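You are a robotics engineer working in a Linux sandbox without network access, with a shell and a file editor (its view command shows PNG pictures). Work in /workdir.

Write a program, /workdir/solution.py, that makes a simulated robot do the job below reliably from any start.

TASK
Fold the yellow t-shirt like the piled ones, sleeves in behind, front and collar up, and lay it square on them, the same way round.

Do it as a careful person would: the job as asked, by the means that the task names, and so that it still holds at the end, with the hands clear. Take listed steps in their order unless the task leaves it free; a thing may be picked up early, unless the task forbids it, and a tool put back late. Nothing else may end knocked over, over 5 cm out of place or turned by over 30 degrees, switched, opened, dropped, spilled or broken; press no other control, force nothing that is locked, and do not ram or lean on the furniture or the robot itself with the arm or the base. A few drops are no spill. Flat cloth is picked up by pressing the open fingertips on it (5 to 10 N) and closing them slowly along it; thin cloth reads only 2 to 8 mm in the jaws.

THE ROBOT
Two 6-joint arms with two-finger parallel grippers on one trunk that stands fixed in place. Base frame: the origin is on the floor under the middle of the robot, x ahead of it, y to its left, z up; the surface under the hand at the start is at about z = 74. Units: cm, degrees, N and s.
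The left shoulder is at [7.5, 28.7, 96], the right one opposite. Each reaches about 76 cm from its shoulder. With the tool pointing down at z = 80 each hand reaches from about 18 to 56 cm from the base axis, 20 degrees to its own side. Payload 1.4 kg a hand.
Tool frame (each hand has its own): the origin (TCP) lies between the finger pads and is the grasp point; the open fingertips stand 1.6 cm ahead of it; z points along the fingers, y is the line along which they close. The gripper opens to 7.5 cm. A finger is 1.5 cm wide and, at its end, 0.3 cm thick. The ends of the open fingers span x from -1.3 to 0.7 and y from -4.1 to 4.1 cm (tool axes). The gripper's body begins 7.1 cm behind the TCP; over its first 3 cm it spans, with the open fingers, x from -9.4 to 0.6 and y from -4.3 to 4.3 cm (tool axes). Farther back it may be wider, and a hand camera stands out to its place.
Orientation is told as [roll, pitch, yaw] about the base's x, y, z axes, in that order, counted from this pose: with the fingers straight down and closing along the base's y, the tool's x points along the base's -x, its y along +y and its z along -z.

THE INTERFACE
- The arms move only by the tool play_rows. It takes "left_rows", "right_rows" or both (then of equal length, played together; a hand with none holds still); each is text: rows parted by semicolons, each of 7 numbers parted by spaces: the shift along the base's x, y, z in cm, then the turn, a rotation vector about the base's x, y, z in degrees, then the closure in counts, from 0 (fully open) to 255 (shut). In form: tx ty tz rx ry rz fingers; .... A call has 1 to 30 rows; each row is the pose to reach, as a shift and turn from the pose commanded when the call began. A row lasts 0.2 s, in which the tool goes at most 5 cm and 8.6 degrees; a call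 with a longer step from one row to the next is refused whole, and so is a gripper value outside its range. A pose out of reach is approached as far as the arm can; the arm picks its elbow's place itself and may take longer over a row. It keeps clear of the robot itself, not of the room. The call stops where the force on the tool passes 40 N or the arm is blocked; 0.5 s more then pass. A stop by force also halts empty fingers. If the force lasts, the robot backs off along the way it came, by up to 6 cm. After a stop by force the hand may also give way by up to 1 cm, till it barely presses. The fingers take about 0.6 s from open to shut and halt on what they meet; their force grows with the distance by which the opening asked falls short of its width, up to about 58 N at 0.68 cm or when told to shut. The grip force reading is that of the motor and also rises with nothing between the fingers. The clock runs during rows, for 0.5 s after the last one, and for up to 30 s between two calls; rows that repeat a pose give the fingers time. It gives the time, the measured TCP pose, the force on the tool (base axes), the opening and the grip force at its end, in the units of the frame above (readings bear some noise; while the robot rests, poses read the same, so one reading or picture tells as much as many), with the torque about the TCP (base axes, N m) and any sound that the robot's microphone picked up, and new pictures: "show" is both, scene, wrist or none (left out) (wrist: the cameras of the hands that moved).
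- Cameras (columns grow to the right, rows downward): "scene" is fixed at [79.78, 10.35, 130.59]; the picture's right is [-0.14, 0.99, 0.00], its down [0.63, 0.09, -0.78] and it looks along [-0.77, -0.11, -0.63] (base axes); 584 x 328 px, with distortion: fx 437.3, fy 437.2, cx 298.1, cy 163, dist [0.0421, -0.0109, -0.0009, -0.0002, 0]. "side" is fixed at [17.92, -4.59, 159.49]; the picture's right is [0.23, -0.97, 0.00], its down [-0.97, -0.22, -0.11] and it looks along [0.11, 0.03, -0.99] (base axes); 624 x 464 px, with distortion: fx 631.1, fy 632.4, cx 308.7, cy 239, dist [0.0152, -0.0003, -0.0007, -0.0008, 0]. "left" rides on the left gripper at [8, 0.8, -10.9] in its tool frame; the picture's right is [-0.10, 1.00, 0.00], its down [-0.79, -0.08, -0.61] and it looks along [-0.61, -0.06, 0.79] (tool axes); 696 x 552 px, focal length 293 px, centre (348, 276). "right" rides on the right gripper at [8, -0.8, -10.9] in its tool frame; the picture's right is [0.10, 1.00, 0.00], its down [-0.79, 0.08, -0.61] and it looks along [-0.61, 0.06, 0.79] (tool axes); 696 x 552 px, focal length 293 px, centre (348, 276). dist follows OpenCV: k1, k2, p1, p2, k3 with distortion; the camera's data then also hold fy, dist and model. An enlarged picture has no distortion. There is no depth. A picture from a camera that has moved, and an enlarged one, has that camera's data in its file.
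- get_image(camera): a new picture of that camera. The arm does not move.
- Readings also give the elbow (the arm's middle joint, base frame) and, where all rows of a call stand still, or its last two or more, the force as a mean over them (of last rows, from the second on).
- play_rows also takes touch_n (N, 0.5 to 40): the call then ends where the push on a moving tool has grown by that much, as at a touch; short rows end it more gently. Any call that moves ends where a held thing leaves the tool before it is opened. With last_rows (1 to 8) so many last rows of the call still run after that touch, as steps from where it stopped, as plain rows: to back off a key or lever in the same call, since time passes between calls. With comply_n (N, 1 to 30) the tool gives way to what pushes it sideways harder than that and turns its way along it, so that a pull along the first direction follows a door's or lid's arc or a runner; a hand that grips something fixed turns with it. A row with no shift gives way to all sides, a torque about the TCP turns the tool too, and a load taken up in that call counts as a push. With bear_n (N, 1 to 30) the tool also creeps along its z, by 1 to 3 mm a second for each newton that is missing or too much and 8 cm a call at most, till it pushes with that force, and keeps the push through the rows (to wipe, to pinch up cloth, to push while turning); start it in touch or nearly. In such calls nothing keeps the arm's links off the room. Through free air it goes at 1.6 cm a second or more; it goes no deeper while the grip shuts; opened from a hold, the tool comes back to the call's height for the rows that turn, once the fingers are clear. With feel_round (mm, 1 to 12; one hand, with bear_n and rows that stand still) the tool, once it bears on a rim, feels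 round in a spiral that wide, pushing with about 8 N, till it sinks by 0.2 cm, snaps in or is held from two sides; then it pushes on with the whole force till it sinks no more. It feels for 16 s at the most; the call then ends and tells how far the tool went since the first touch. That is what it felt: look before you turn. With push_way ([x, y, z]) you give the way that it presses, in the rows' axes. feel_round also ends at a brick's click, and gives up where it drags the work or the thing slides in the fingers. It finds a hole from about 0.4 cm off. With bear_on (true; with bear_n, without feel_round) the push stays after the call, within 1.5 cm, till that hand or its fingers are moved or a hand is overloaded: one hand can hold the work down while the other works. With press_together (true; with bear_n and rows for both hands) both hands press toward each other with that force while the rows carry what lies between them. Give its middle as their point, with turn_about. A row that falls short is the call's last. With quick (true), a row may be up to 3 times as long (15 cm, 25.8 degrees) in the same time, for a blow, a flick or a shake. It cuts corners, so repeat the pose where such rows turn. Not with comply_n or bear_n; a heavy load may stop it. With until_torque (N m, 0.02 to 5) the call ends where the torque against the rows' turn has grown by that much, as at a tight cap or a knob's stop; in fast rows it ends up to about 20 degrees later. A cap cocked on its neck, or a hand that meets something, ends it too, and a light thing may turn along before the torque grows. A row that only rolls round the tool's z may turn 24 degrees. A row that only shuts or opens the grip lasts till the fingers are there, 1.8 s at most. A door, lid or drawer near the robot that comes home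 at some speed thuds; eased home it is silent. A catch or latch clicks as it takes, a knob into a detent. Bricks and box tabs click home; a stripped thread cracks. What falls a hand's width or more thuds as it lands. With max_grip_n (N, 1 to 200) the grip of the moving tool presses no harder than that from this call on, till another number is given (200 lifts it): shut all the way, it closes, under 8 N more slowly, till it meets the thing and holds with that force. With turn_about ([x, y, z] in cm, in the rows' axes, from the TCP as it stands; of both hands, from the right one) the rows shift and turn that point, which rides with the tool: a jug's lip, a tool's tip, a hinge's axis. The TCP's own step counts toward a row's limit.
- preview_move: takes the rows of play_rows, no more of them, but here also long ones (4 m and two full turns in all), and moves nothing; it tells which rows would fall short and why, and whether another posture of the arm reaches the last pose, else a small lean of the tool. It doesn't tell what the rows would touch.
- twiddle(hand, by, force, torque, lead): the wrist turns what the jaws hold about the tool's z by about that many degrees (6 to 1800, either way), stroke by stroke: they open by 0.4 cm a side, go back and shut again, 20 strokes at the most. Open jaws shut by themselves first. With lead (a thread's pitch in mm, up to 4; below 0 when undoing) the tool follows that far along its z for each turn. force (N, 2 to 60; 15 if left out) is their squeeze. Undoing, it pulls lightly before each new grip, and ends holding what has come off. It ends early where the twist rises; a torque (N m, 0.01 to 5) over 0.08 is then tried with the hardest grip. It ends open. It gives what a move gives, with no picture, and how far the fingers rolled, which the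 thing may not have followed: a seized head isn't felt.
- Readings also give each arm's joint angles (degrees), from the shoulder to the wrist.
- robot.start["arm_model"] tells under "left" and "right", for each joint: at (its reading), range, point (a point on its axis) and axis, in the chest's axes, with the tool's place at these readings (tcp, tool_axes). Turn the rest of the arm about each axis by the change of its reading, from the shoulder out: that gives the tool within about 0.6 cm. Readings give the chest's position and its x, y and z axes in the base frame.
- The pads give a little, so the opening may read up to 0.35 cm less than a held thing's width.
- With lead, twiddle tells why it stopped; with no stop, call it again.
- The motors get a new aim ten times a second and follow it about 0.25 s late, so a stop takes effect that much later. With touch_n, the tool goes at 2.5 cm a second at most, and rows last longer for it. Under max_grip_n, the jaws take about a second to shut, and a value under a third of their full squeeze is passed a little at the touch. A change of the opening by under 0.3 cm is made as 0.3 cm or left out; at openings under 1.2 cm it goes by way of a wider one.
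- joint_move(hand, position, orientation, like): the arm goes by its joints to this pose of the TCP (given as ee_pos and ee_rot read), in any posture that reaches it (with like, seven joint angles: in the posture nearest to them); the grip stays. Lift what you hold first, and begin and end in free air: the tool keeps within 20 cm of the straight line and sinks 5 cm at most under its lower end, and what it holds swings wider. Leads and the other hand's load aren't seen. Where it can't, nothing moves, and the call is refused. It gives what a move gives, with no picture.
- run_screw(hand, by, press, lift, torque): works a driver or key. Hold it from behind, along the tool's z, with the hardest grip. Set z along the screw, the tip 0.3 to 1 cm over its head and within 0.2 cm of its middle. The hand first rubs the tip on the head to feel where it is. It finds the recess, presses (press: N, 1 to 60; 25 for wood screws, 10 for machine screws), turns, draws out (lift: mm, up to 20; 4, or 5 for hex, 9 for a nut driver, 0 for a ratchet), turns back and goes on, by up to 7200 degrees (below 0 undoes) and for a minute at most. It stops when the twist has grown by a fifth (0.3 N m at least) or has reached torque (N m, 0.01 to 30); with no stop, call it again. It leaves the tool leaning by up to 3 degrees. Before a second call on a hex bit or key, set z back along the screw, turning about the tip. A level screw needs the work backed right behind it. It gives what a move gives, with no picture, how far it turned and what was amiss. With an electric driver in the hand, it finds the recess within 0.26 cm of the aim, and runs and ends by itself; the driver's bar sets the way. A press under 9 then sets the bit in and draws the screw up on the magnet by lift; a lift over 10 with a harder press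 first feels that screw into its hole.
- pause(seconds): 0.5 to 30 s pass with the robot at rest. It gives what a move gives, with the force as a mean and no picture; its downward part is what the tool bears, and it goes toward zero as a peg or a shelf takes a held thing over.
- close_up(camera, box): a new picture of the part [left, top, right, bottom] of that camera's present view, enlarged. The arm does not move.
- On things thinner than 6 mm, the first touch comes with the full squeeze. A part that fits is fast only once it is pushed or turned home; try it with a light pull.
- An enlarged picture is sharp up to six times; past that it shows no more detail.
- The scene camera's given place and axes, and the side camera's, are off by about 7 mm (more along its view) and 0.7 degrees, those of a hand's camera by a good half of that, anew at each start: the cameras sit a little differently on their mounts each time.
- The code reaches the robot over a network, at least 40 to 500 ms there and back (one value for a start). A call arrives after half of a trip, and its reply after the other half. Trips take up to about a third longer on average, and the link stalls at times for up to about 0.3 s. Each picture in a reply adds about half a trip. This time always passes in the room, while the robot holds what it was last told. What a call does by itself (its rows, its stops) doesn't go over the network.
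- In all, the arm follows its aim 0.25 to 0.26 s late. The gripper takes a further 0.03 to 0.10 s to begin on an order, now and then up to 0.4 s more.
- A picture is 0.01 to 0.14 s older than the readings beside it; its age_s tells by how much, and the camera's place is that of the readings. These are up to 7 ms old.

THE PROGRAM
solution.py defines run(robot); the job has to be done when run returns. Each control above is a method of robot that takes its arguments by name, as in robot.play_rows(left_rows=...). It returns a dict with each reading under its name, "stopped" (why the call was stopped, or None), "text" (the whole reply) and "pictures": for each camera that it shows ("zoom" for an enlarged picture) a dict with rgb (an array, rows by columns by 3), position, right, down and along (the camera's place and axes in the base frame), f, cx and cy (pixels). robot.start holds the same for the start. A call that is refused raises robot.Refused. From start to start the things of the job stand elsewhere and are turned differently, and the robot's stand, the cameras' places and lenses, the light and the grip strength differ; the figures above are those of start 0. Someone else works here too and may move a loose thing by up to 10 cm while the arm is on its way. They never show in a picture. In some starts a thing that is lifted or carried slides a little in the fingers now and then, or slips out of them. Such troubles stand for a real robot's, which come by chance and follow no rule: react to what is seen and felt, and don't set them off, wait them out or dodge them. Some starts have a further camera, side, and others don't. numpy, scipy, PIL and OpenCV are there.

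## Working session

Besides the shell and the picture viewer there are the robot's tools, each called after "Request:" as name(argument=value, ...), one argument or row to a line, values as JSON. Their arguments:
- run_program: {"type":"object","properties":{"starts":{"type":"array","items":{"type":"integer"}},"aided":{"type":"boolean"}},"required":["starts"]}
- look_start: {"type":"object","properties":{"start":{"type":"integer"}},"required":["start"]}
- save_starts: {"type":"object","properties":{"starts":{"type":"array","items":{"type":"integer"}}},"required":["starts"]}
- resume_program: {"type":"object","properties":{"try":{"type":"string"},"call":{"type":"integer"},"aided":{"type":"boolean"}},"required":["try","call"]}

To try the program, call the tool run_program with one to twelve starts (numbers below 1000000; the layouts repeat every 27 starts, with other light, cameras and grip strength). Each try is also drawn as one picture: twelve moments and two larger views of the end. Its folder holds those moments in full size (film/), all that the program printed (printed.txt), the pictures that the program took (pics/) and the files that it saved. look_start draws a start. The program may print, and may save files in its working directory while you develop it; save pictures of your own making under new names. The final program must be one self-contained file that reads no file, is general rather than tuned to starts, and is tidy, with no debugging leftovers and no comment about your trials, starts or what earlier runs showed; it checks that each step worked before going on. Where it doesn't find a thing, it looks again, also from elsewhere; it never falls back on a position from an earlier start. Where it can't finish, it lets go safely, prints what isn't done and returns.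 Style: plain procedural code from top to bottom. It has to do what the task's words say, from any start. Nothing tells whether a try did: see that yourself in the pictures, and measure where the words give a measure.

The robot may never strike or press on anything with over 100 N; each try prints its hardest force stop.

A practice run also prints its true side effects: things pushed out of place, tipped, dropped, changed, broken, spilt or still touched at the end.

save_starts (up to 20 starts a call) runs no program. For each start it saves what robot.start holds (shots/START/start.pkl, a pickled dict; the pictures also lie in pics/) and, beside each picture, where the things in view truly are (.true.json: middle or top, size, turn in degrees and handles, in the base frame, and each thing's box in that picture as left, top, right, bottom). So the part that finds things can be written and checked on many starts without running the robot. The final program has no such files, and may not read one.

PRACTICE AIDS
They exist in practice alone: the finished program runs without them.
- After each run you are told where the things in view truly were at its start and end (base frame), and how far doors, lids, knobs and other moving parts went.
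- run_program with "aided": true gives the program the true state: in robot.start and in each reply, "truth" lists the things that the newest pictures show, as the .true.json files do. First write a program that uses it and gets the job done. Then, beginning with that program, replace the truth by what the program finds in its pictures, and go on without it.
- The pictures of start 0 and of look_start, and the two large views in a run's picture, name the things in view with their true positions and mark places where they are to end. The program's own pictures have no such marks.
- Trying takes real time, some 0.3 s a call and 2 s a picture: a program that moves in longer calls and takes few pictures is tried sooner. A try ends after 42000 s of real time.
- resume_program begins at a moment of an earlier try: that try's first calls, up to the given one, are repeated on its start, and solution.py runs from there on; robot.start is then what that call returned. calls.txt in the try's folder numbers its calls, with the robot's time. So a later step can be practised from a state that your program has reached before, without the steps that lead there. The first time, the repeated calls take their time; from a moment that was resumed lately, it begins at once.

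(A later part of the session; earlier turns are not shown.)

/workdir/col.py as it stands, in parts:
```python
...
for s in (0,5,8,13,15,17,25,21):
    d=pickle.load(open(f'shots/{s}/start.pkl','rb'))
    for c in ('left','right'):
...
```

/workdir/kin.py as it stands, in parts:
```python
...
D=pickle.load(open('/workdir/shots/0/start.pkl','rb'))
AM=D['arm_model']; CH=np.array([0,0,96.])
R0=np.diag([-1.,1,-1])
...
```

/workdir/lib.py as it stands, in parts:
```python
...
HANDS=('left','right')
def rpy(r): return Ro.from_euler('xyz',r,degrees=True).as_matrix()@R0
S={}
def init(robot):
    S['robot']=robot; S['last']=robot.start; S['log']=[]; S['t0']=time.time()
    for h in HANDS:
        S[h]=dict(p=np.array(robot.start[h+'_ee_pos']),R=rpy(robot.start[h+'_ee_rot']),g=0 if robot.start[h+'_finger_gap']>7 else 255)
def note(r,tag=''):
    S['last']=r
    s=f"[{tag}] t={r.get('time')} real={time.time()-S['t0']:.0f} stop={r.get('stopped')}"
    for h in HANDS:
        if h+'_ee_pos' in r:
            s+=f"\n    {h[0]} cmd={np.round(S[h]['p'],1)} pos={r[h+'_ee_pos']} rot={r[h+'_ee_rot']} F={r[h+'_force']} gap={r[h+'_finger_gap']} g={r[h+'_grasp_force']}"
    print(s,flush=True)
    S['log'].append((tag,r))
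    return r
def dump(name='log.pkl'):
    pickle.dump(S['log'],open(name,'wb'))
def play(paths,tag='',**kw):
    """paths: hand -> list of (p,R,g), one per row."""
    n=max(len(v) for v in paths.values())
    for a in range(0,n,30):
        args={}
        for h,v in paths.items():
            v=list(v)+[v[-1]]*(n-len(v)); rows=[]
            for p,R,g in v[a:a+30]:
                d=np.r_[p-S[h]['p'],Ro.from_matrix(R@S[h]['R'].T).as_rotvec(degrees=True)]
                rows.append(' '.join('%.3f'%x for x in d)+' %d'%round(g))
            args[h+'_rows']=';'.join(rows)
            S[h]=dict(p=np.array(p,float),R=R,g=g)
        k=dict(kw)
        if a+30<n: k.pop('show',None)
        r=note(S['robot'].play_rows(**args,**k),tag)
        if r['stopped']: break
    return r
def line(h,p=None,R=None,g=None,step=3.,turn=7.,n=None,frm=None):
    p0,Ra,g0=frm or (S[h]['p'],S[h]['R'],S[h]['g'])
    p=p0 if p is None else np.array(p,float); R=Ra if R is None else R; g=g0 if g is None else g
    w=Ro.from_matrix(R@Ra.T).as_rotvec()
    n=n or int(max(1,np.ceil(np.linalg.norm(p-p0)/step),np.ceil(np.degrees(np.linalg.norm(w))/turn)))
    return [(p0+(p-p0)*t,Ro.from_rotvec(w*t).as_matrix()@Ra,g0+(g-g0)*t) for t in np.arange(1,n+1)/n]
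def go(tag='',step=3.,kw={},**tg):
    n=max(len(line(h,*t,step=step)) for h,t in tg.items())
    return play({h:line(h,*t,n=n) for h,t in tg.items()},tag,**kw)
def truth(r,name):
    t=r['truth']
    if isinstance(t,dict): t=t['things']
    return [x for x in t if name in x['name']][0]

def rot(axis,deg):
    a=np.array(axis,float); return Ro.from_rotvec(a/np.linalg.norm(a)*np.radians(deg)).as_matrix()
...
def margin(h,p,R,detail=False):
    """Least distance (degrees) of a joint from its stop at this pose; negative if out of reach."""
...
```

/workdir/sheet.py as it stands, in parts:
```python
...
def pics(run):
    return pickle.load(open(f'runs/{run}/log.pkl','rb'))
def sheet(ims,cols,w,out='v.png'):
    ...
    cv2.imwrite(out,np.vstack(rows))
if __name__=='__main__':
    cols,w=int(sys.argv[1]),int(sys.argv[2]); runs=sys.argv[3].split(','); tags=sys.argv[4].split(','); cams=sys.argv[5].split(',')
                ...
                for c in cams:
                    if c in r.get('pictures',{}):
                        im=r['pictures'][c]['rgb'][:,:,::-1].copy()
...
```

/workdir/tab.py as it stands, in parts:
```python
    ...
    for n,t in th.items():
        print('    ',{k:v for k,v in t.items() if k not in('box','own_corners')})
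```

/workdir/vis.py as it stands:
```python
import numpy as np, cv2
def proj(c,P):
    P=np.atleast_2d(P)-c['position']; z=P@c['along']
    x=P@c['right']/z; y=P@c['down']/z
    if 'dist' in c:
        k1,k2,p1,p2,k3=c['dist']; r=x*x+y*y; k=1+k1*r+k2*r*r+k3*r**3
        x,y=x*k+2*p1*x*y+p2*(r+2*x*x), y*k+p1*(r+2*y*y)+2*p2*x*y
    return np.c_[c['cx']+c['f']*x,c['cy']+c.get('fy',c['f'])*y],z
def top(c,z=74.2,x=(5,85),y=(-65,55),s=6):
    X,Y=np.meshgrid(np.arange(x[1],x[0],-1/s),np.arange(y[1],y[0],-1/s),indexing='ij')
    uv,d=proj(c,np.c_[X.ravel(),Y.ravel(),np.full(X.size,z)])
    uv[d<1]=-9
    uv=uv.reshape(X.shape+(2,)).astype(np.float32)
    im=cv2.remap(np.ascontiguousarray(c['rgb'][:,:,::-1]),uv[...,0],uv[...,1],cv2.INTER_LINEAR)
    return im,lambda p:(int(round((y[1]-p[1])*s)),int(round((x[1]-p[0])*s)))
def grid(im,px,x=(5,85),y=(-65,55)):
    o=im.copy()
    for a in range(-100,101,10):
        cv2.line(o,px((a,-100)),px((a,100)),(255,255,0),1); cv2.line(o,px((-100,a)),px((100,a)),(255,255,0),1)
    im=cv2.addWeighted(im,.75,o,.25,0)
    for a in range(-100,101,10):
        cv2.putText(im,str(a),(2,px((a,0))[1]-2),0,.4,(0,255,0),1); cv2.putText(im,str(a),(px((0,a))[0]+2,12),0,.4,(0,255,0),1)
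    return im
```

View /workdir/v.png

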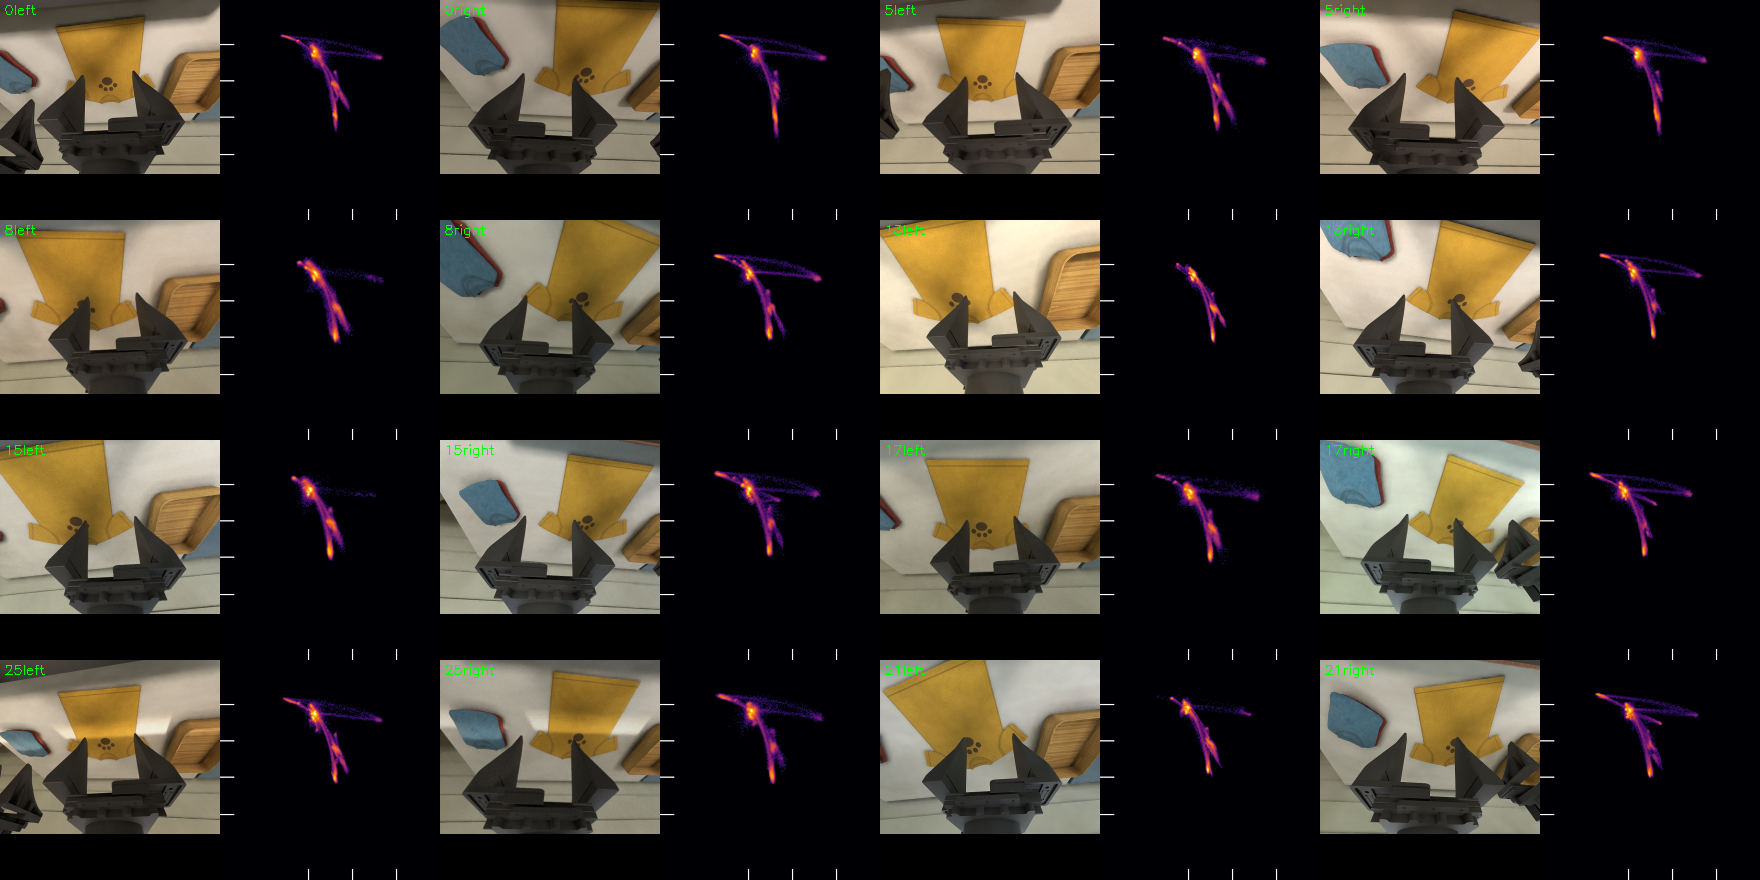

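```bash
cd /workdir; cat >> vis.py <<'E'
from scipy import ndimage as ni
def chroma(rgb):
    im=cv2.GaussianBlur(rgb.astype(np.float32),(0,0),0.8)+4
    L=np.log(im); a=L[...,0]-L[...,1]; b=L[...,1]-L[...,2]; v=im.max(2)
    grey=(abs(a-.08)<.25)&(abs(b-.08)<.28)&(v>70)
    if grey.sum()<500: return a-.08,b-.1,v
    return a-np.median(a[grey]),b-np.median(b[grey]),v
def yellow(rgb):
    a,b,v=chroma(rgb)
    m=(b>.38)&(a<.62*b)&(a>-.05)
    lab,n=ni.label(cv2.morphologyEx(m.astype(np.uint8),cv2.MORPH_OPEN,np.ones((3,3),np.uint8)))
    out=np.zeros_like(m)
    for i,sl in enumerate(ni.find_objects(lab),1):
        k=lab[sl]==i
        if k.sum()>60:
            mb,ma=np.median(b[sl][k]),np.median(a[sl][k])
            if mb>.55 and ma<.4*mb: out[sl]|=k
    return out,(a,b,v)
def rays(c,uv):
    x=(uv[:,0]-c['cx'])/c['f']; y=(uv[:,1]-c['cy'])/c.get('fy',c['f'])
    if 'dist' in c:
        q=cv2.undistortPoints(np.c_[x,y][:,None].astype(np.float64),np.eye(3),np.array(c['dist'],float))[:,0]; x,y=q.T
    return np.c_[x,y,np.ones(len(x))]
def axes(c): return np.c_[c['right'],c['down'],c['along']]
def onplane(p,R,d,z):
    w=d@R.T; return p+w*((z-p[2])/w[:,2])[:,None]
def edge(rgb):
    m,(a,b,v)=yellow(rgb)
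    m=ni.binary_fill_holes(m)
    cs,_=cv2.findContours(m.astype(np.uint8),cv2.RETR_EXTERNAL,cv2.CHAIN_APPROX_NONE)
    if not cs: return np.zeros((0,2))
    P=np.vstack([c[:,0] for c in cs]).astype(float)
    sm=cv2.GaussianBlur(m.astype(np.float32),(0,0),2)
    g=np.stack(np.gradient(sm)[::-1],-1)[P[:,1].astype(int),P[:,0].astype(int)]
    n=-g/(np.linalg.norm(g,axis=1)[:,None]+1e-9)
    at=lambda im,Q: ni.map_coordinates(im,[Q[:,1],Q[:,0]],order=1,mode='nearest')
    H,W=m.shape
    ok=(P[:,0]>4)&(P[:,0]<W-5)&(P[:,1]>4)&(P[:,1]<H-5)
    ok&=(at(v,P+5*n)>.72*at(v,P-4*n))&(abs(at(b,P+5*n))<.25)&(abs(at(a,P+5*n))<.2)
    return (P+.5*n)[ok]
E
cat > tmpl.py <<'E'
from vis import *; import pickle,json,glob
import sheet
ims=[];pts=[]
def frame(T):
    C=np.array(T['own_corners'])[:,:2]; o=C[:2].mean(0); u=C[2:].mean(0)-o; u/=np.linalg.norm(u)
    return o,u,np.array([-u[1],u[0]])
if __name__=='__main__':
  for run in ('003_start0','004_start17','004_start18','004_start22'):
    for t,r in pickle.load(open(f'runs/{run}/log.pkl','rb')):
        if t=='side':
            c=r['pictures']['side']; T=[x for x in r['truth'] if 'yellow' in x['name']][0]
            o,u,v=frame(T); P=onplane(c['position'],axes(c),rays(c,edge(c['rgb'])),74.25)[:,:2]-o
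            im=np.zeros((460,560,3),np.uint8)
            for k in range(-30,50,5):
                cv2.line(im,(280-10*k,0),(280-10*k,460),(60,60,60)); cv2.line(im,(0,440-10*k),(560,440-10*k),(60,60,60))
            for p in P: cv2.circle(im,(int(280-10*p@v),int(440-10*p@u)),1,(0,255,255),-1)
            for p in np.array(T['own_corners']+[T['neck']])[:,:2]-o: cv2.circle(im,(int(280-10*p@v),int(440-10*p@u)),3,(0,0,255),-1); print(round(p@u,2),round(p@v,2),end='; ')
            print(); ims.append((im,run))
  sheet.sheet(ims,2,560)
E
python3 tmpl.py
```

```text
0.02 15.06; -0.02 -15.06; 30.63 -23.01; 30.61 23.01; 38.52 -0.07; 
-0.09 14.92; 0.09 -14.92; 30.65 -23.01; 30.56 23.01; 38.39 -0.02; 
0.01 14.87; -0.01 -14.87; 30.54 -23.03; 30.53 23.03; 38.44 0.02; 
0.02 14.85; -0.02 -14.85; 30.82 -22.59; 30.53 22.59; 38.26 -0.11; 
```

View /workdir/v.png

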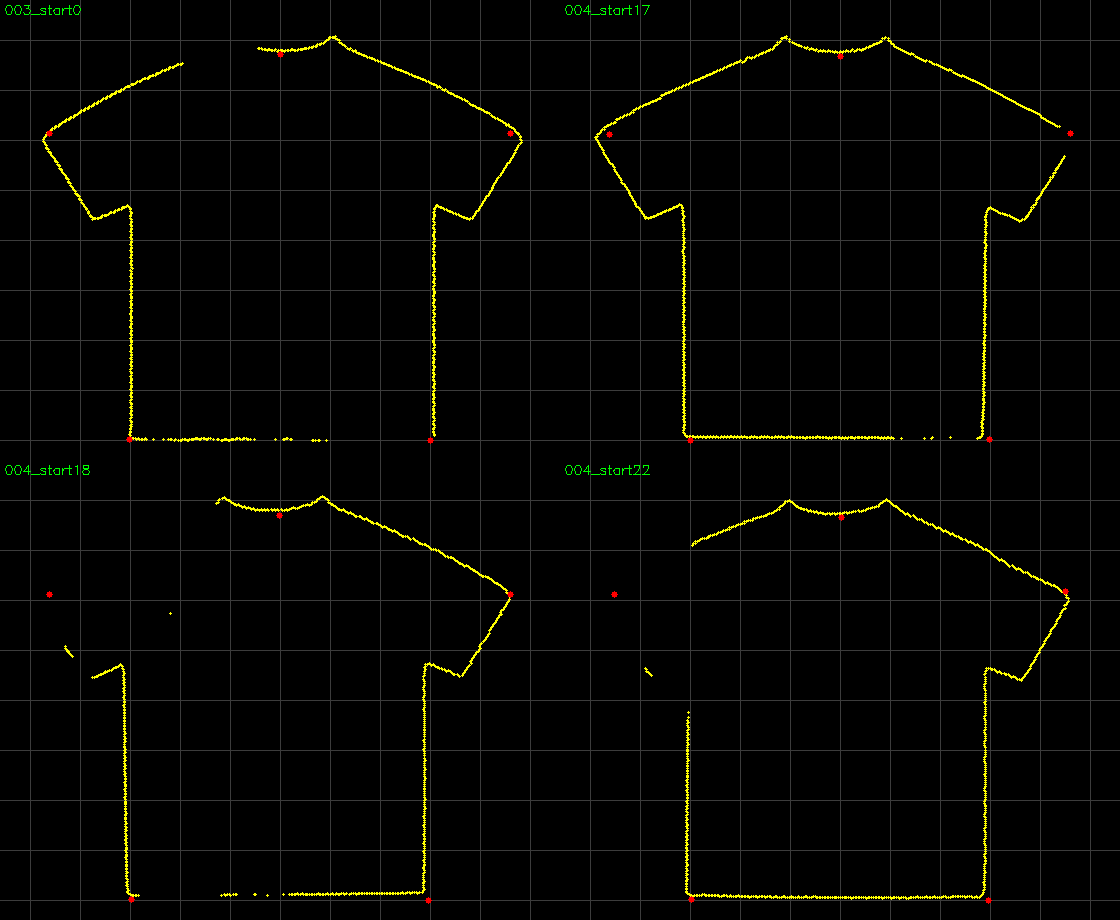

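```bash
cd /workdir; cat > cal1.py <<'E'
from vis import *; from lib import rpy,Ro; from tmpl import frame
import pickle,json,glob,sys
from scipy.optimize import least_squares
HALF=np.array([(0,15.1),(23.3,15.1),(22.0,18.9),(30.0,23.8),(30.8,23.1),(35.3,14.5),(38.9,6.8),(40.1,5.1),(39.1,3),(38.7,0)])
POLY=np.vstack([HALF,HALF[-2::-1]*[1,-1]])
def sdist(Q,poly=POLY):
    A=poly; B=np.roll(poly,-1,0); E=B-A
    t=np.clip(((Q[:,None]-A)*E).sum(2)/(E*E).sum(1),0,1); D=Q[:,None]-A-t[...,None]*E
    d=np.linalg.norm(D,axis=2); k=d.argmin(1); i=np.arange(len(Q))
    return d[i,k]*np.sign(E[k,0]*D[i,k,1]-E[k,1]*D[i,k,0])
def fit(c,T,tcp):
    o,u,v=frame(T); d=rays(c,edge(c['rgb'])[::3]); R=axes(c)
    def f(x,s):
        dR=Ro.from_rotvec(np.radians(x[3:])).as_matrix(); p=tcp+x[:3]+dR@(c['position']-tcp)
        W=onplane(p,dR@R,d,74.25); Q=W[:,:2]-o
        return np.r_[sdist(np.c_[Q@u,Q@v])/np.linalg.norm(W-p,axis=1)*293, x[:3]*s,x[3:]*.2*s]
    x=np.zeros(6)
    for s,fs in ((20,20),(3,4),(.5,1)): x=least_squares(f,x,args=(s,),loss='soft_l1',f_scale=fs).x
    return x,np.median(abs(f(x,0)[:-6])),len(d)
if __name__=='__main__':
  np.set_printoptions(precision=2,suppress=True,linewidth=150)
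  for run in ('004_start17','004_start18','004_start22'):
    L=pickle.load(open(f'runs/{run}/log.pkl','rb')); T=[x for x in L[0][1]['truth'] if 'yellow' in x['name']][0]
    for h in ('left','right'):
      for t,r in L[:5]:
        x,e,n=fit(r['pictures'][h],T,np.array(r[h+'_ee_pos']))
        print(run,h,r[h+'_ee_pos'],r[h+'_ee_rot'],x,round(e,2),n)
  for h in ('left','right'):
    A=[]
    for s in range(27):
        r=pickle.load(open(f'shots/{s}/start.pkl','rb')); T=[x for x in json.load(open(f'shots/{s}/pics/000_{h}.true.json'))['things'] if 'yellow' in x['name']][0]
        x,e,n=fit(r['pictures'][h],T,np.array(r[h+'_ee_pos'])); A.append(x)
    A=np.array(A); print(h,A.mean(0),A.std(0),abs(A).max(0))
E
python3 cal1.py
```

```text
004_start17 left [31.94, 10.13, 95.25] [-0.4, -0.3, -0.6] [-0.91  0.22  1.01 -0.07  1.4   0.76] 0.18 327
004_start17 left [30.34, 17.66, 99.79] [-0.4, -0.8, 1.2] [-0.83  0.18  1.03 -0.89  1.44  1.02] 0.27 323
004_start17 left [39.1, 21.03, 97.03] [0.5, 6.2, 0.7] [-0.4   0.23  1.08 -1.18  1.38  0.97] 0.28 365
004_start17 left [32.58, 21.11, 100.83] [-0.2, -2.0, -68.4] [-0.46  1.24  0.84 -1.08  1.93  0.95] 0.43 265
004_start17 left [26.4, 12.95, 88.73] [-0.4, -2.2, -0.8] [-0.98  0.33  0.94 -0.08  1.56  0.87] 0.2 266
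004_start17 right [31.41, -11.41, 99.96] [0.6, -0.2, 0.4] [-0.   -0.68  0.83 -0.91  1.16  4.2 ] 0.26 288
004_start17 right [29.82, -18.02, 100.06] [-0.1, 0.8, -0.8] [-0.05 -0.68  0.91 -0.59  1.54  4.01] 0.25 269
004_start17 right [39.8, -23.57, 96.52] [-0.5, 6.9, -0.6] [ 0.17 -0.56  0.67 -0.05  1.03  4.07] 0.34 239
004_start17 right [33.48, -20.55, 100.86] [0.2, -1.5, 68.6] [ 1.03 -0.83  0.6  -0.44  1.53  4.22] 0.41 189
004_start17 right [27.55, -38.36, 95.99] [0.6, -1.8, 0.4] [-0.73 -0.32  1.16 -0.51  0.67  3.88] 0.33 143
004_start18 left [35.42, 17.77, 95.27] [0.1, -0.5, -0.5] [ 0.28 -0.42  0.39 -1.71 -3.14  1.55] 0.4 275
004_start18 left [30.22, 17.96, 99.92] [0.1, -0.5, -0.6] [ 0.1  -0.53  0.47 -2.02 -3.62  1.57] 0.28 306
004_start18 left [39.08, 21.02, 96.9] [0.5, 6.5, 0.6] [ 0.69 -0.08  0.02 -1.55 -3.55  1.81] 0.43 271
004_start18 left [32.86, 21.13, 100.81] [-0.2, -2.1, -69.1] [-0.02 -0.41  0.39 -2.72 -3.14  2.06] 0.36 296
004_start18 left [26.87, 13.07, 89.03] [-0.4, -2.5, -0.8] [-0.24 -0.61  0.38 -2.34 -2.84  1.28] 0.27 265
004_start18 right [32.58, -7.49, 95.28] [0.3, -0.3, 0.6] [ 0.01 -0.88 -0.02 -1.79  3.63 -3.85] 0.32 360
004_start18 right [30.29, -17.95, 99.94] [0.0, -0.3, -0.9] [-0.1  -0.56  0.07 -0.52  3.5  -4.35] 0.33 285
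004_start18 right [40.15, -23.38, 96.63] [-0.1, 5.1, -0.6] [-0.6   0.1  -0.3  -0.38  1.79 -4.64] 0.25 178
004_start18 right [33.15, -20.55, 100.88] [0.3, -1.8, 69.0] [-0.39 -1.38 -0.18 -0.74  4.22 -4.18] 0.43 189
004_start18 right [27.03, -38.49, 95.9] [-0.1, -2.2, 0.6] [-1.1   1.06 -0.47  2.51  1.54 -4.6 ] 0.3 158
004_start22 left [29.76, 15.1, 100.84] [-0.6, -0.1, -0.7] [ 0.28  1.25 -1.23 -0.46  2.3   0.7 ] 0.31 257
004_start22 left [29.58, 17.87, 99.96] [0.0, 1.0, 1.0] [ 0.72  0.55 -0.33  0.5   3.88  1.15] 0.28 275
004_start22 left [40.09, 20.91, 96.67] [-0.3, 4.1, 0.8] [ 1.17  0.39 -0.34 -0.13  4.02  1.02] 0.27 345
004_start22 left [32.78, 21.34, 100.98] [0.0, -1.9, -69.0] [ 0.33  0.19 -0.53  0.41  4.62  0.81] 0.42 280
004_start22 left [26.55, 13.31, 89.14] [-0.2, -1.9, -1.7] [ 0.93  1.04 -0.6   0.92  3.46  0.51] 0.24 243
004_start22 right [29.78, -15.47, 100.01] [-0.1, -0.4, 0.5] [ 0.13 -0.25  0.29 -2.78 -0.22  0.18] 0.26 290
004_start22 right [30.18, -17.89, 99.86] [-0.3, 0.1, -1.0] [ 0.17 -0.3   0.27 -2.76 -0.04 -0.04] 0.25 298
004_start22 right [39.65, -23.6, 96.75] [-0.3, 6.8, -0.6] [-0.32  0.04 -0.01 -2.87 -1.07  0.23] 0.24 214
004_start22 right [33.23, -20.48, 100.75] [0.2, -1.9, 69.4] [ 0.25 -0.7   0.49 -2.86 -0.1   0.29] 0.37 163
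004_start22 right [27.05, -38.23, 95.9] [0.1, -2.0, 0.9] [-0.42 -0.27  1.03 -2.46  1.21  0.31] 0.16 128
left [0.09 0.16 0.4  0.33 0.13 0.65] [0.52 0.69 0.49 1.86 2.6  2.19] [1.12 1.58 1.31 4.75 7.21 5.76]
right [ 0.09 -0.09  0.23 -0.54 -0.14 -0.37] [0.4  0.53 0.45 1.35 2.32 2.92] [0.7  1.17 1.32 3.48 4.95 7.67]
```

```bash
cd /workdir; python3 - <<'E'
s=open('lib.py').read()
s=s.replace("    print(s,flush=True)\n","    s+=''.join('\\n    ! '+l for l in r.get('text','').split('\\n') if 'reach' in l or 'sound' in l or 'left the' in l or 'heard' in l)\n    open('trace.txt','a').write(s+'\\n')\n")
s=s.replace("        if r['stopped']: break\n","""        for h in HANDS:
            pm,Rm=np.array(r[h+'_ee_pos']),rpy(r[h+'_ee_rot'])
            if np.linalg.norm(pm-S[h]['p'])>.9: S[h]['p']=pm
            if Ro.from_matrix(Rm@S[h]['R'].T).magnitude()>np.radians(2.8): S[h]['R']=Rm
        if r['stopped']: break
""")
open('lib.py','w').write(s)
E
cat > solution.py <<'E'
import sys; sys.path.insert(0,'/workdir')
from lib import *
def run(robot):
    init(robot); S['log'].append(('start',robot.start))
    T=truth(robot.start,'yellow'); c=np.array(T['centre'])
    rng=np.random.default_rng(int(c[0]*10))
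    for k in range(22):
        tg={}
        for h,sg in (('left',1),('right',-1)):
            while 1:
                p=np.array([rng.uniform(25,55),c[1]+sg*rng.uniform(12,30),rng.uniform(84,103)])
                R=rot(Z,-sg*rng.uniform(-30,100))@rpy([rng.uniform(-20,20),rng.uniform(-25,25),0])
                cam=p+R@[8,0,-10.9]; look=R@[-.3,0,.95]; hit=cam+look*(74-cam[2])/look[2]
                if margin(h,p,R)>6 and np.linalg.norm(hit-c)<13 and cam[0]>21 and p[2]>84+4*(abs(p[1])>28) and min(margin(h,a,b) for a,b,g in line(h,p,R))>2: break
            tg[h]=(p,R)
        go('cal',step=4.5,kw=dict(show='wrist'),**tg)
    dump()
E
```

```text
(no output)
```

Request:
run_program(
  starts=[1,4,8,10,13,15],
  aided=true,
)

```text
start 1: the program ran to its end; ended at 53 s after 22 calls; force stops 0; side effects: none; picture: runs/005_start1/film.png
truly, at the start (base frame, cm): yellow t-shirt middle [39.9, 2.8, 74.2], its own corners (two of the hem, then the upper outer ends) [[20.2, 18.9, 74.2], [18.6, -11.1, 74.2], [48.7, -20.7, 74.3], [51.2, 25.2, 74.3]], the middle of its top edge [57.9, 1.8, 74.2], 100% lying open; folded blue t-shirt middle [33.4, -41.2, 77.0], turned -65.0 degrees; folded red t-shirt middle [33.6, -40.2, 75.0], turned -68.0 degrees; washing basket middle [46.8, 44.8, 77.5], turned -90.0 degrees
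truly, at the end (base frame, cm): yellow t-shirt middle [39.9, 2.8, 74.2], its own corners (two of the hem, then the upper outer ends) [[20.2, 18.9, 74.2], [18.6, -11.1, 74.2], [48.7, -20.7, 74.3], [51.2, 25.2, 74.3]], the middle of its top edge [57.9, 1.8, 74.2], 100% lying open; folded blue t-shirt middle [33.4, -41.2, 77.0], turned -65.0 degrees; folded red t-shirt middle [33.6, -40.2, 75.0], turned -68.0 degrees; washing basket middle [46.8, 44.8, 77.5], turned -90.0 degrees

start 4: the program ran to its end; ended at 56 s after 22 calls; force stops 0; side effects: none; picture: runs/005_start4/film.png
truly, at the start (base frame, cm): yellow t-shirt middle [46.0, 11.1, 74.2], its own corners (two of the hem, then the upper outer ends) [[23.5, 23.0, 74.2], [27.9, -6.8, 74.2], [59.3, -10.2, 74.3], [52.6, 35.3, 74.3]], the middle of its top edge [63.8, 13.7, 74.2], 100% lying open; folded blue t-shirt middle [42.8, -34.1, 77.0], turned -79.0 degrees; folded red t-shirt middle [43.2, -33.1, 75.0], turned -82.0 degrees; washing basket middle [56.8, 49.8, 77.5], turned -90.0 degrees
truly, at the end (base frame, cm): yellow t-shirt middle [46.0, 11.1, 74.2], its own corners (two of the hem, then the upper outer ends) [[23.5, 23.0, 74.2], [27.9, -6.8, 74.2], [59.3, -10.2, 74.3], [52.6, 35.3, 74.3]], the middle of its top edge [63.8, 13.7, 74.2], 100% lying open; folded blue t-shirt middle [42.8, -34.1, 77.0], turned -79.0 degrees; folded red t-shirt middle [43.2, -33.1, 75.0], turned -82.0 degrees; washing basket middle [56.8, 49.8, 77.5], turned -90.0 degrees

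start 8: the program ran to its end; ended at 61 s after 22 calls; force stops 0; side effects: none; picture: runs/005_start8/film.png
truly, at the start (base frame, cm): yellow t-shirt middle [41.8, -1.7, 74.2], its own corners (two of the hem, then the upper outer ends) [[23.0, 15.4, 74.2], [19.8, -14.6, 74.2], [49.4, -25.7, 74.3], [54.2, 20.1, 74.3]], the middle of its top edge [59.7, -3.6, 74.2], 100% lying open; folded blue t-shirt middle [38.2, -43.9, 77.0], turned -56.0 degrees; folded red t-shirt middle [38.2, -43.5, 75.0], turned -59.0 degrees; washing basket middle [51.8, 39.8, 77.5], turned -90.0 degrees
truly, at the end (base frame, cm): yellow t-shirt middle [41.8, -1.7, 74.2], its own corners (two of the hem, then the upper outer ends) [[23.0, 15.4, 74.2], [19.8, -14.6, 74.2], [49.4, -25.7, 74.3], [54.2, 20.1, 74.3]], the middle of its top edge [59.7, -3.6, 74.2], 100% lying open; folded blue t-shirt middle [38.2, -43.9, 77.0], turned -56.0 degrees; washing basket middle [51.8, 39.8, 77.5], turned -90.0 degrees; folded red t-shirt middle [38.2, -43.5, 75.0], turned -59.0 degrees

start 10: the program ran to its end; ended at 53 s after 22 calls; force stops 0; side effects: none; picture: runs/005_start10/film.png
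truly, at the start (base frame, cm): yellow t-shirt middle [53.3, 0.3, 74.2], its own corners (two of the hem, then the upper outer ends) [[32.7, 15.2, 74.2], [32.9, -14.9, 74.2], [63.5, -22.6, 74.3], [63.2, 23.4, 74.3]], the middle of its top edge [71.3, 0.4, 74.2], 100% lying open; folded blue t-shirt middle [36.1, -40.7, 77.0], turned -90.0 degrees; folded red t-shirt middle [36.6, -40.2, 75.0], turned -93.0 degrees
truly, at the end (base frame, cm): yellow t-shirt middle [53.3, 0.3, 74.2], its own corners (two of the hem, then the upper outer ends) [[32.7, 15.2, 74.2], [32.9, -14.9, 74.2], [63.5, -22.6, 74.3], [63.2, 23.4, 74.3]], the middle of its top edge [71.3, 0.4, 74.2], 100% lying open; folded red t-shirt middle [36.6, -40.2, 75.0], turned -93.0 degrees; folded blue t-shirt middle [36.1, -40.7, 77.0], turned -90.0 degrees; washing basket middle [56.8, 44.8, 77.5], turned -90.0 degrees

start 13: the program ran to its end; ended at 65 s after 22 calls; force stops 0; side effects: none; picture: runs/005_start13/film.png
truly, at the start (base frame, cm): yellow t-shirt middle [41.1, 5.0, 74.2], its own corners (two of the hem, then the upper outer ends) [[20.5, 20.0, 74.2], [20.7, -10.1, 74.2], [51.3, -17.9, 74.3], [51.0, 28.1, 74.3]], the middle of its top edge [59.1, 5.1, 74.2], 100% lying open; folded blue t-shirt middle [25.2, -32.8, 77.0], turned -84.0 degrees; folded red t-shirt middle [25.8, -32.0, 75.0], turned -87.0 degrees; washing basket middle [46.8, 49.8, 77.5], turned -90.0 degrees
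truly, at the end (base frame, cm): yellow t-shirt middle [41.1, 5.0, 74.2], its own corners (two of the hem, then the upper outer ends) [[20.5, 20.0, 74.2], [20.7, -10.1, 74.2], [51.3, -17.9, 74.3], [51.0, 28.1, 74.3]], the middle of its top edge [59.1, 5.1, 74.2], 100% lying open; washing basket middle [46.8, 49.8, 77.5], turned -90.0 degrees; folded blue t-shirt middle [25.2, -32.8, 77.0], turned -84.0 degrees; folded red t-shirt middle [25.8, -32.0, 75.0], turned -87.0 degrees

start 15: the program ran to its end; ended at 67 s after 22 calls; force stops 0; side effects: none; picture: runs/005_start15/film.png
truly, at the start (base frame, cm): yellow t-shirt middle [41.5, -5.9, 74.2], its own corners (two of the hem, then the upper outer ends) [[20.9, 9.1, 74.2], [21.0, -21.0, 74.2], [51.6, -28.9, 74.3], [51.5, 17.1, 74.3]], the middle of its top edge [59.5, -5.8, 74.2], 100% lying open; folded blue t-shirt middle [42.1, -49.3, 77.0], turned -68.0 degrees; folded red t-shirt middle [42.3, -48.3, 75.0], turned -71.0 degrees; washing basket middle [51.8, 34.8, 77.5], turned -90.0 degrees
truly, at the end (base frame, cm): yellow t-shirt middle [41.5, -5.9, 74.2], its own corners (two of the hem, then the upper outer ends) [[20.9, 9.1, 74.2], [21.0, -21.0, 74.2], [51.6, -28.9, 74.3], [51.5, 17.1, 74.3]], the middle of its top edge [59.5, -5.8, 74.2], 100% lying open; folded blue t-shirt middle [42.1, -49.3, 77.0], turned -68.0 degrees; folded red t-shirt middle [42.3, -48.3, 75.0], turned -71.0 degrees; washing basket middle [51.8, 34.8, 77.5], turned -90.0 degrees
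```

```bash
cd /workdir; df -h . | tail -1; du -sh runs; grep -h '!' runs/005*/trace.txt | head
```

```text
/dev/vda        252G  2.2G   80G   3% /
649M	runs
```

```bash
cd /workdir; cat > cal2.py <<'E'
from cal1 import *
import os
np.set_printoptions(precision=2,suppress=True,linewidth=170)
def joints(m,q):
    R=np.eye(3); t=np.zeros(3); O=[];A=[]
    for i in range(7):
        a=np.array(m['axis'][i]); p=np.array(m['point'][i])
        if not a.any(): continue
        O.append(R@p+t+[0,0,96]); A.append(R@a)
        Ri=Ro.from_rotvec(a/np.linalg.norm(a)*np.radians(q[i]-m['at'][i])).as_matrix()
        t=t+R@(p-Ri@p); R=R@Ri
    return np.array(O),np.array(A)
if not os.path.exists('cal2.pkl'):
  data={}
  for s in (1,4,8,10,13,15):
    L=pickle.load(open(f'runs/005_start{s}/log.pkl','rb')); T=[x for x in L[0][1]['truth'] if 'yellow' in x['name']][0]
    for h in ('left','right'):
        V=[]; qp=None
        for t,r in L:
            p=np.array(r[h+'_ee_pos']); x,e,n=fit(r['pictures'][h],T,p); q=np.array(r[h+'_joint angles'])
            O,A=joints(L[0][1]['arm_model'][h],q)
            c=r['pictures'][h]
            V.append(dict(x=x,e=e,n=n,p=p,R=rpy(r[h+'_ee_rot']),q=q[[0,1,3,4,5,6]],O=O,A=A,d=rays(c,edge(c['rgb'])[::6]),cp=c['position'],cR=axes(c),T=T,dq=(q-qp)[[0,1,3,4,5,6]] if qp is not None else np.zeros(6)))
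            qp=q
        data[s,h]=V
  pickle.dump(data,open('cal2.pkl','wb'))
data=pickle.load(open('cal2.pkl','rb'))
if __name__=='__main__':
  for k,V in data.items():
    V=[v for v in V if v['n']>170 and v['e']<.6]
    y=np.array([v['x'] for v in V])
    Mr=np.vstack([np.c_[v['A'].T,v['R'][:,:2]] for v in V]); yr=y[:,3:].ravel()
    d=np.linalg.lstsq(np.vstack([Mr,.1*np.eye(8)]),np.r_[yr,np.zeros(8)],rcond=None)[0]
    res=(yr-Mr@d).reshape(-1,3)
    Jt=np.vstack([np.radians(np.cross(v['A'],v['p']-v['O']).T) for v in V]); Mt=np.vstack([np.c_[v['R'],np.eye(3)] for v in V]); yt=y[:,:3].ravel()
    e=np.linalg.lstsq(Mt,yt-Jt@d[:6],rcond=None)[0]
    print(k,len(V),'rot',d,'res',res.std(0),'| t mean',y[:,:3].mean(0),'sd',y[:,:3].std(0),'joint-pred',(Jt@d[:6]).reshape(-1,3).mean(0),'res',(yt-Jt@d[:6]-Mt@e).reshape(-1,3).std(0),e)
E
python3 cal2.py
```

```text
(1, 'left') 18 rot [-0.75 -0.06 -0.06 -0.06 -0.96 -0.82  0.04 -0.19] res [0.22 0.28 0.26] | t mean [ 0.13 -0.24  0.28] sd [0.37 0.08 0.16] joint-pred [0.15 0.15 0.06] res [0.14 0.1  0.12] [-0.54 -0.43 -0.37  0.04  0.13 -0.27]
(1, 'right') 22 rot [ 0.16 -0.07 -0.07 -0.07  1.58 -3.18  0.06  0.42] res [0.22 0.15 0.34] | t mean [ 0.39  0.34 -0.38] sd [0.13 0.09 0.22] joint-pred [ 0.4  -0.41  0.03] res [0.11 0.08 0.2 ] [-0.16  0.27  0.1   0.1   0.48 -0.37]
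(4, 'left') 19 rot [-0.68 -0.32 -0.32 -0.32 -0.98  4.81 -0.18  0.47] res [0.22 0.26 0.29] | t mean [-0.05 -0.09  0.06] sd [0.32 0.16 0.19] joint-pred [ 0.08 -0.13  0.37] res [0.14 0.13 0.18] [-0.38 -0.14 -0.39 -0.21  0.25 -0.79]
(4, 'right') 23 rot [ 0.01 -0.25 -0.25 -0.25  0.65 -0.86  0.31 -0.43] res [0.17 0.22 0.28] | t mean [ 0.12 -0.34  0.05] sd [0.49 0.15 0.21] joint-pred [ 0.33 -0.05  0.3 ] res [0.15 0.12 0.16] [ 0.8  -0.55 -0.53 -0.15  0.67 -0.51]
(8, 'left') 21 rot [-0.25  1.59  1.59  1.59 -0.45  0.62 -0.27 -0.02] res [0.17 0.27 0.29] | t mean [0.06 0.86 0.27] sd [0.36 0.41 0.35] joint-pred [-1.22  0.5  -1.58] res [0.24 0.14 0.11] [ 0.08 -0.76 -1.06  1.85  0.47  0.8 ]
(8, 'right') 21 rot [-0.47  0.07  0.07  0.07 -2.22 -3.07  0.14 -0.46] res [0.21 0.2  0.28] | t mean [ 0.03 -0.72  0.29] sd [0.23 0.13 0.15] joint-pred [-0.02  0.18 -0.03] res [0.09 0.08 0.14] [ 0.41 -0.04 -0.57  0.34 -0.49 -0.11]
(10, 'left') 22 rot [-0.12  2.73  2.73  2.73 -0.6   1.67 -0.07 -0.49] res [0.62 2.38 0.32] | t mean [-0.15  1.63 -0.29] sd [0.91 0.55 1.57] joint-pred [-2.22  0.53 -3.36] res [0.83 0.3  1.24] [ 0.45 -0.37 -1.14  2.78  0.75  2.16]
(10, 'right') 22 rot [-0.19 -0.11 -0.11 -0.11 -0.4   2.12 -0.03 -0.33] res [0.16 0.17 0.23] | t mean [ 0.07  0.32 -0.01] sd [0.21 0.11 0.17] joint-pred [0.   0.11 0.15] res [0.12 0.11 0.13] [-0.18  0.14 -0.22  0.08  0.09 -0.42]
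(13, 'left') 19 rot [-0.23  0.61  0.61  0.61 -2.19 -1.55 -0.26 -0.03] res [0.31 0.25 0.37] | t mean [0.43 0.48 0.64] sd [0.2  0.12 0.28] joint-pred [-0.6  -0.3  -0.54] res [0.18 0.08 0.2 ] [-0.04 -0.07 -0.72  1.1   0.65  0.5 ]
(13, 'right') 21 rot [ 0.39 -0.63 -0.63 -0.63  1.6  -4.8   0.14 -0.19] res [0.29 0.46 0.34] | t mean [0.22 0.13 0.12] sd [0.24 0.15 0.3 ] joint-pred [ 0.81 -0.11  0.6 ] res [0.14 0.11 0.3 ] [ 0.21  0.2  -0.29 -0.34  0.33 -0.72]
(15, 'left') 19 rot [ 0.53  0.3   0.3   0.3   2.08 -0.28 -0.25 -0.4 ] res [0.33 0.41 0.37] | t mean [ 0.09  0.64 -0.3 ] sd [0.23 0.24 0.26] joint-pred [-0.05  0.37 -0.36] res [0.14 0.1  0.22] [ 0.46 -0.08 -0.06  0.45  0.03  0.13]
(15, 'right') 19 rot [-0.23  0.45  0.45  0.45  0.74 -0.6   0.43 -0.26] res [0.28 0.29 0.39] | t mean [-0.08 -0.45 -0.07] sd [0.17 0.23 0.23] joint-pred [-0.28 -0.44 -0.48] res [0.1  0.12 0.18] [ 0.43 -0.02 -0.39  0.49  0.32  0.15]
```

```bash
cd /workdir; cat > tips.py <<'E'
from vis import *; from lib import rpy; import pickle,sheet
from cal1 import *
np.set_printoptions(precision=2,suppress=True,linewidth=170)
ims=[]
for s in (1,4,8):
  L=pickle.load(open(f'runs/005_start{s}/log.pkl','rb'))
  for h in ('left','right'):
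    st=np.array([r['pictures'][h]['rgb'].max(2) for t,r in L[:5]]).max(0)
    ims.append((cv2.cvtColor(st[200:340,220:480],cv2.COLOR_GRAY2BGR),f'{s}{h}'))
L=pickle.load(open(f'runs/005_start1/log.pkl','rb'))
for h in ('left','right'):
    r=L[3][1]; c=r['pictures'][h]; R=rpy(r[h+'_ee_rot']); print(R.T@(c['position']-r[h+'_ee_pos']),R.T@axes(c))
sheet.sheet(ims,2,780)
E
python3 tips.py
```

```text
[  8.02   0.77 -10.79] [[-0.1  -0.79 -0.61]
 [ 1.   -0.08 -0.06]
 [-0.   -0.61  0.79]]
[  8.05  -0.86 -10.83] [[ 0.1  -0.79 -0.61]
 [ 1.    0.08  0.06]
 [-0.   -0.61  0.79]]
```

View /workdir/v.png

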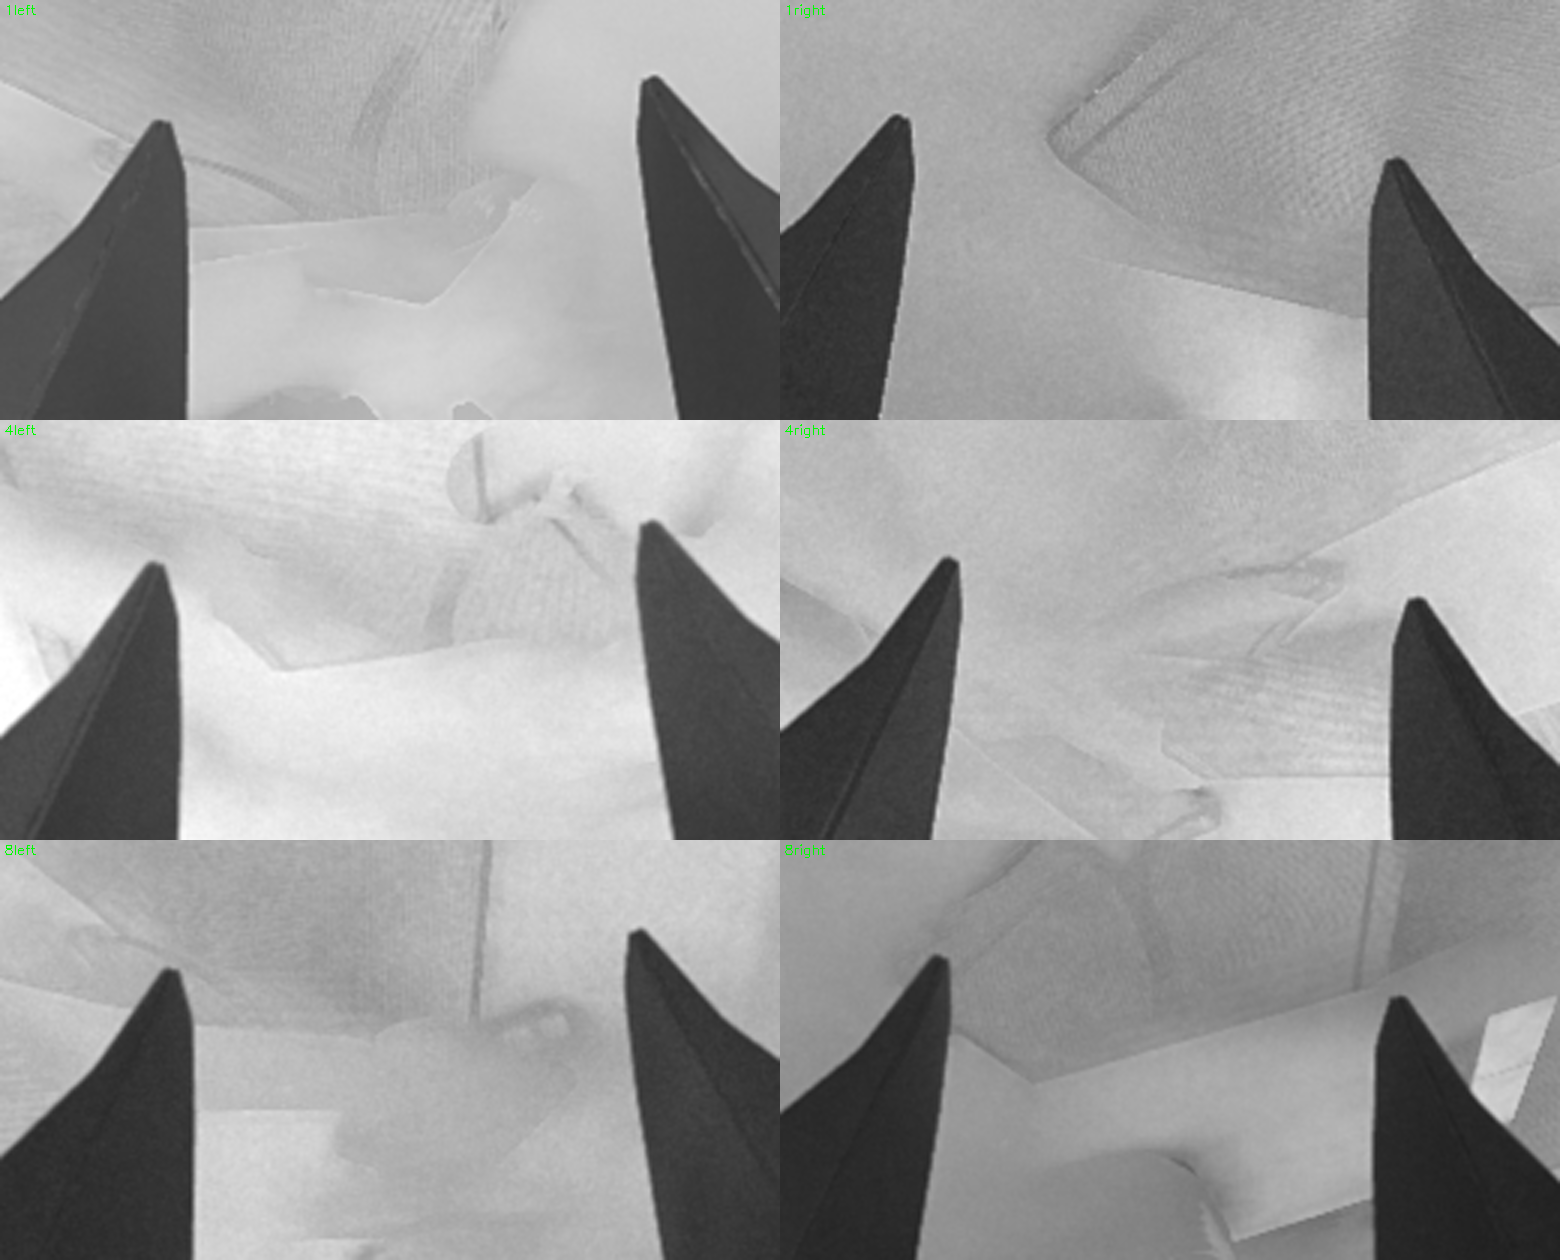

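```bash
cd /workdir; cat > tips2.py <<'E'
from vis import *; from lib import rpy; import pickle
np.set_printoptions(precision=2,suppress=True,linewidth=170)
for h in ('left','right'):
  A=[]
  for s in range(27):
    r=pickle.load(open(f'shots/{s}/start.pkl','rb')); c=r['pictures'][h]; R=rpy(r[h+'_ee_rot']); p=np.array(r[h+'_ee_pos'])
    v=cv2.GaussianBlur(c['rgb'].max(2).astype(np.float32),(0,0),.7); row=[]
    for sy in (-1,1):
        u0,v0=proj(c,p+R@[0.3,sy*3.9,1.6])[0][0].round().astype(int)
        w=v[v0-25:v0+45,u0-30:u0+30]; dark=w<(np.percentile(w,8)+np.percentile(w,70))/2
        lab,n=ni.label(dark); k=np.bincount(lab[-1][lab[-1]>0]).argmax(); yy,xx=np.nonzero(lab==k)
        uv=np.array([[xx[yy<=yy.min()+2].mean()+u0-30,yy.min()-.5+v0-25]])
        d=R.T@axes(c)@rays(c,uv)[0]; o=R.T@(c['position']-p)
        row+=list((o+d*(1.6-o[2])/d[2])[:2])
    A.append(row+[r[h+'_finger_gap'],c['f']])
  A=np.array(A); print(h,np.median(A,0),A.std(0)); print(np.sort(A[:,3]-A[:,1])); print(np.sort(A[:,0]))
E
python3 tips2.py
cat > pile.py <<'E'
from vis import *; import pickle,sheet
from cal1 import *
ims=[]
for s in (4,6,7,14,15,20,21,22,23,25,26,0):
    r=pickle.load(open(f'shots/{s}/start.pkl','rb')); th=json.load(open(f'shots/{s}/pics/000_right.true.json'))['things']
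    T=[x for x in th if 'yellow' in x['name']][0]; B=[x for x in th if 'blue' in x['name']][0]
    c=dict(r['pictures']['right']); tcp=np.array(r['right_ee_pos']); x,e,n=fit(c,T,tcp)
    dR=Ro.from_rotvec(np.radians(x[3:])).as_matrix(); c['position']=tcp+x[:3]+dR@(c['position']-tcp)
    for k in ('right','down','along'): c[k]=dR@c[k]
    a=np.radians(B['yaw']+90); u=np.array([np.cos(a),np.sin(a),0]); v=np.array([-u[1],u[0],0])
    U,V=np.meshgrid(np.arange(14,-14,-1/12),np.arange(14,-14,-1/12),indexing='ij')
    P=np.r_[B['centre'][:2],77.3]+U[...,None]*u+V[...,None]*v
    uv=proj(c,P.reshape(-1,3))[0].reshape(U.shape+(2,)).astype(np.float32)
    im=cv2.remap(c['rgb'][:,:,::-1].copy(),uv[...,0],uv[...,1],1)
    cv2.rectangle(im,(168-108,168-119),(168+108,168+119),(0,255,0),1); ims.append((im,str(s)))
sheet.sheet(ims,4,336)
E
python3 pile.py
```

```text
left [  0.88  -3.9    0.73   3.94   7.5  293.  ] [0.46 0.42 0.29 0.28 0.01 0.  ]
[7.   7.31 7.37 7.39 7.5  7.51 7.52 7.58 7.63 7.79 7.8  7.81 7.82 7.9  7.9  7.92 7.92 7.96 7.98 7.99 8.01 8.04 8.15 8.38 8.61 8.85 8.92]
[0.07 0.15 0.21 0.32 0.49 0.66 0.69 0.71 0.73 0.75 0.76 0.83 0.86 0.88 0.9  1.02 1.09 1.2  1.25 1.28 1.28 1.28 1.36 1.62 1.67 1.68 1.72]
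right [  0.57  -4.06   0.54   3.97   7.5  293.  ] [0.42 0.26 0.43 0.28 0.01 0.  ]
[7.21 7.22 7.48 7.59 7.64 7.65 7.74 7.84 7.87 7.91 7.92 7.95 8.04 8.08 8.09 8.11 8.15 8.19 8.2  8.21 8.22 8.23 8.27 8.29 8.59 8.66 8.82]
[-0.02  0.1   0.13  0.17  0.18  0.21  0.27  0.29  0.3   0.36  0.38  0.45  0.47  0.57  0.6   0.6   0.63  0.67  0.68  0.72  0.76  0.81  0.92  1.01  1.23  1.62  1.66]
```

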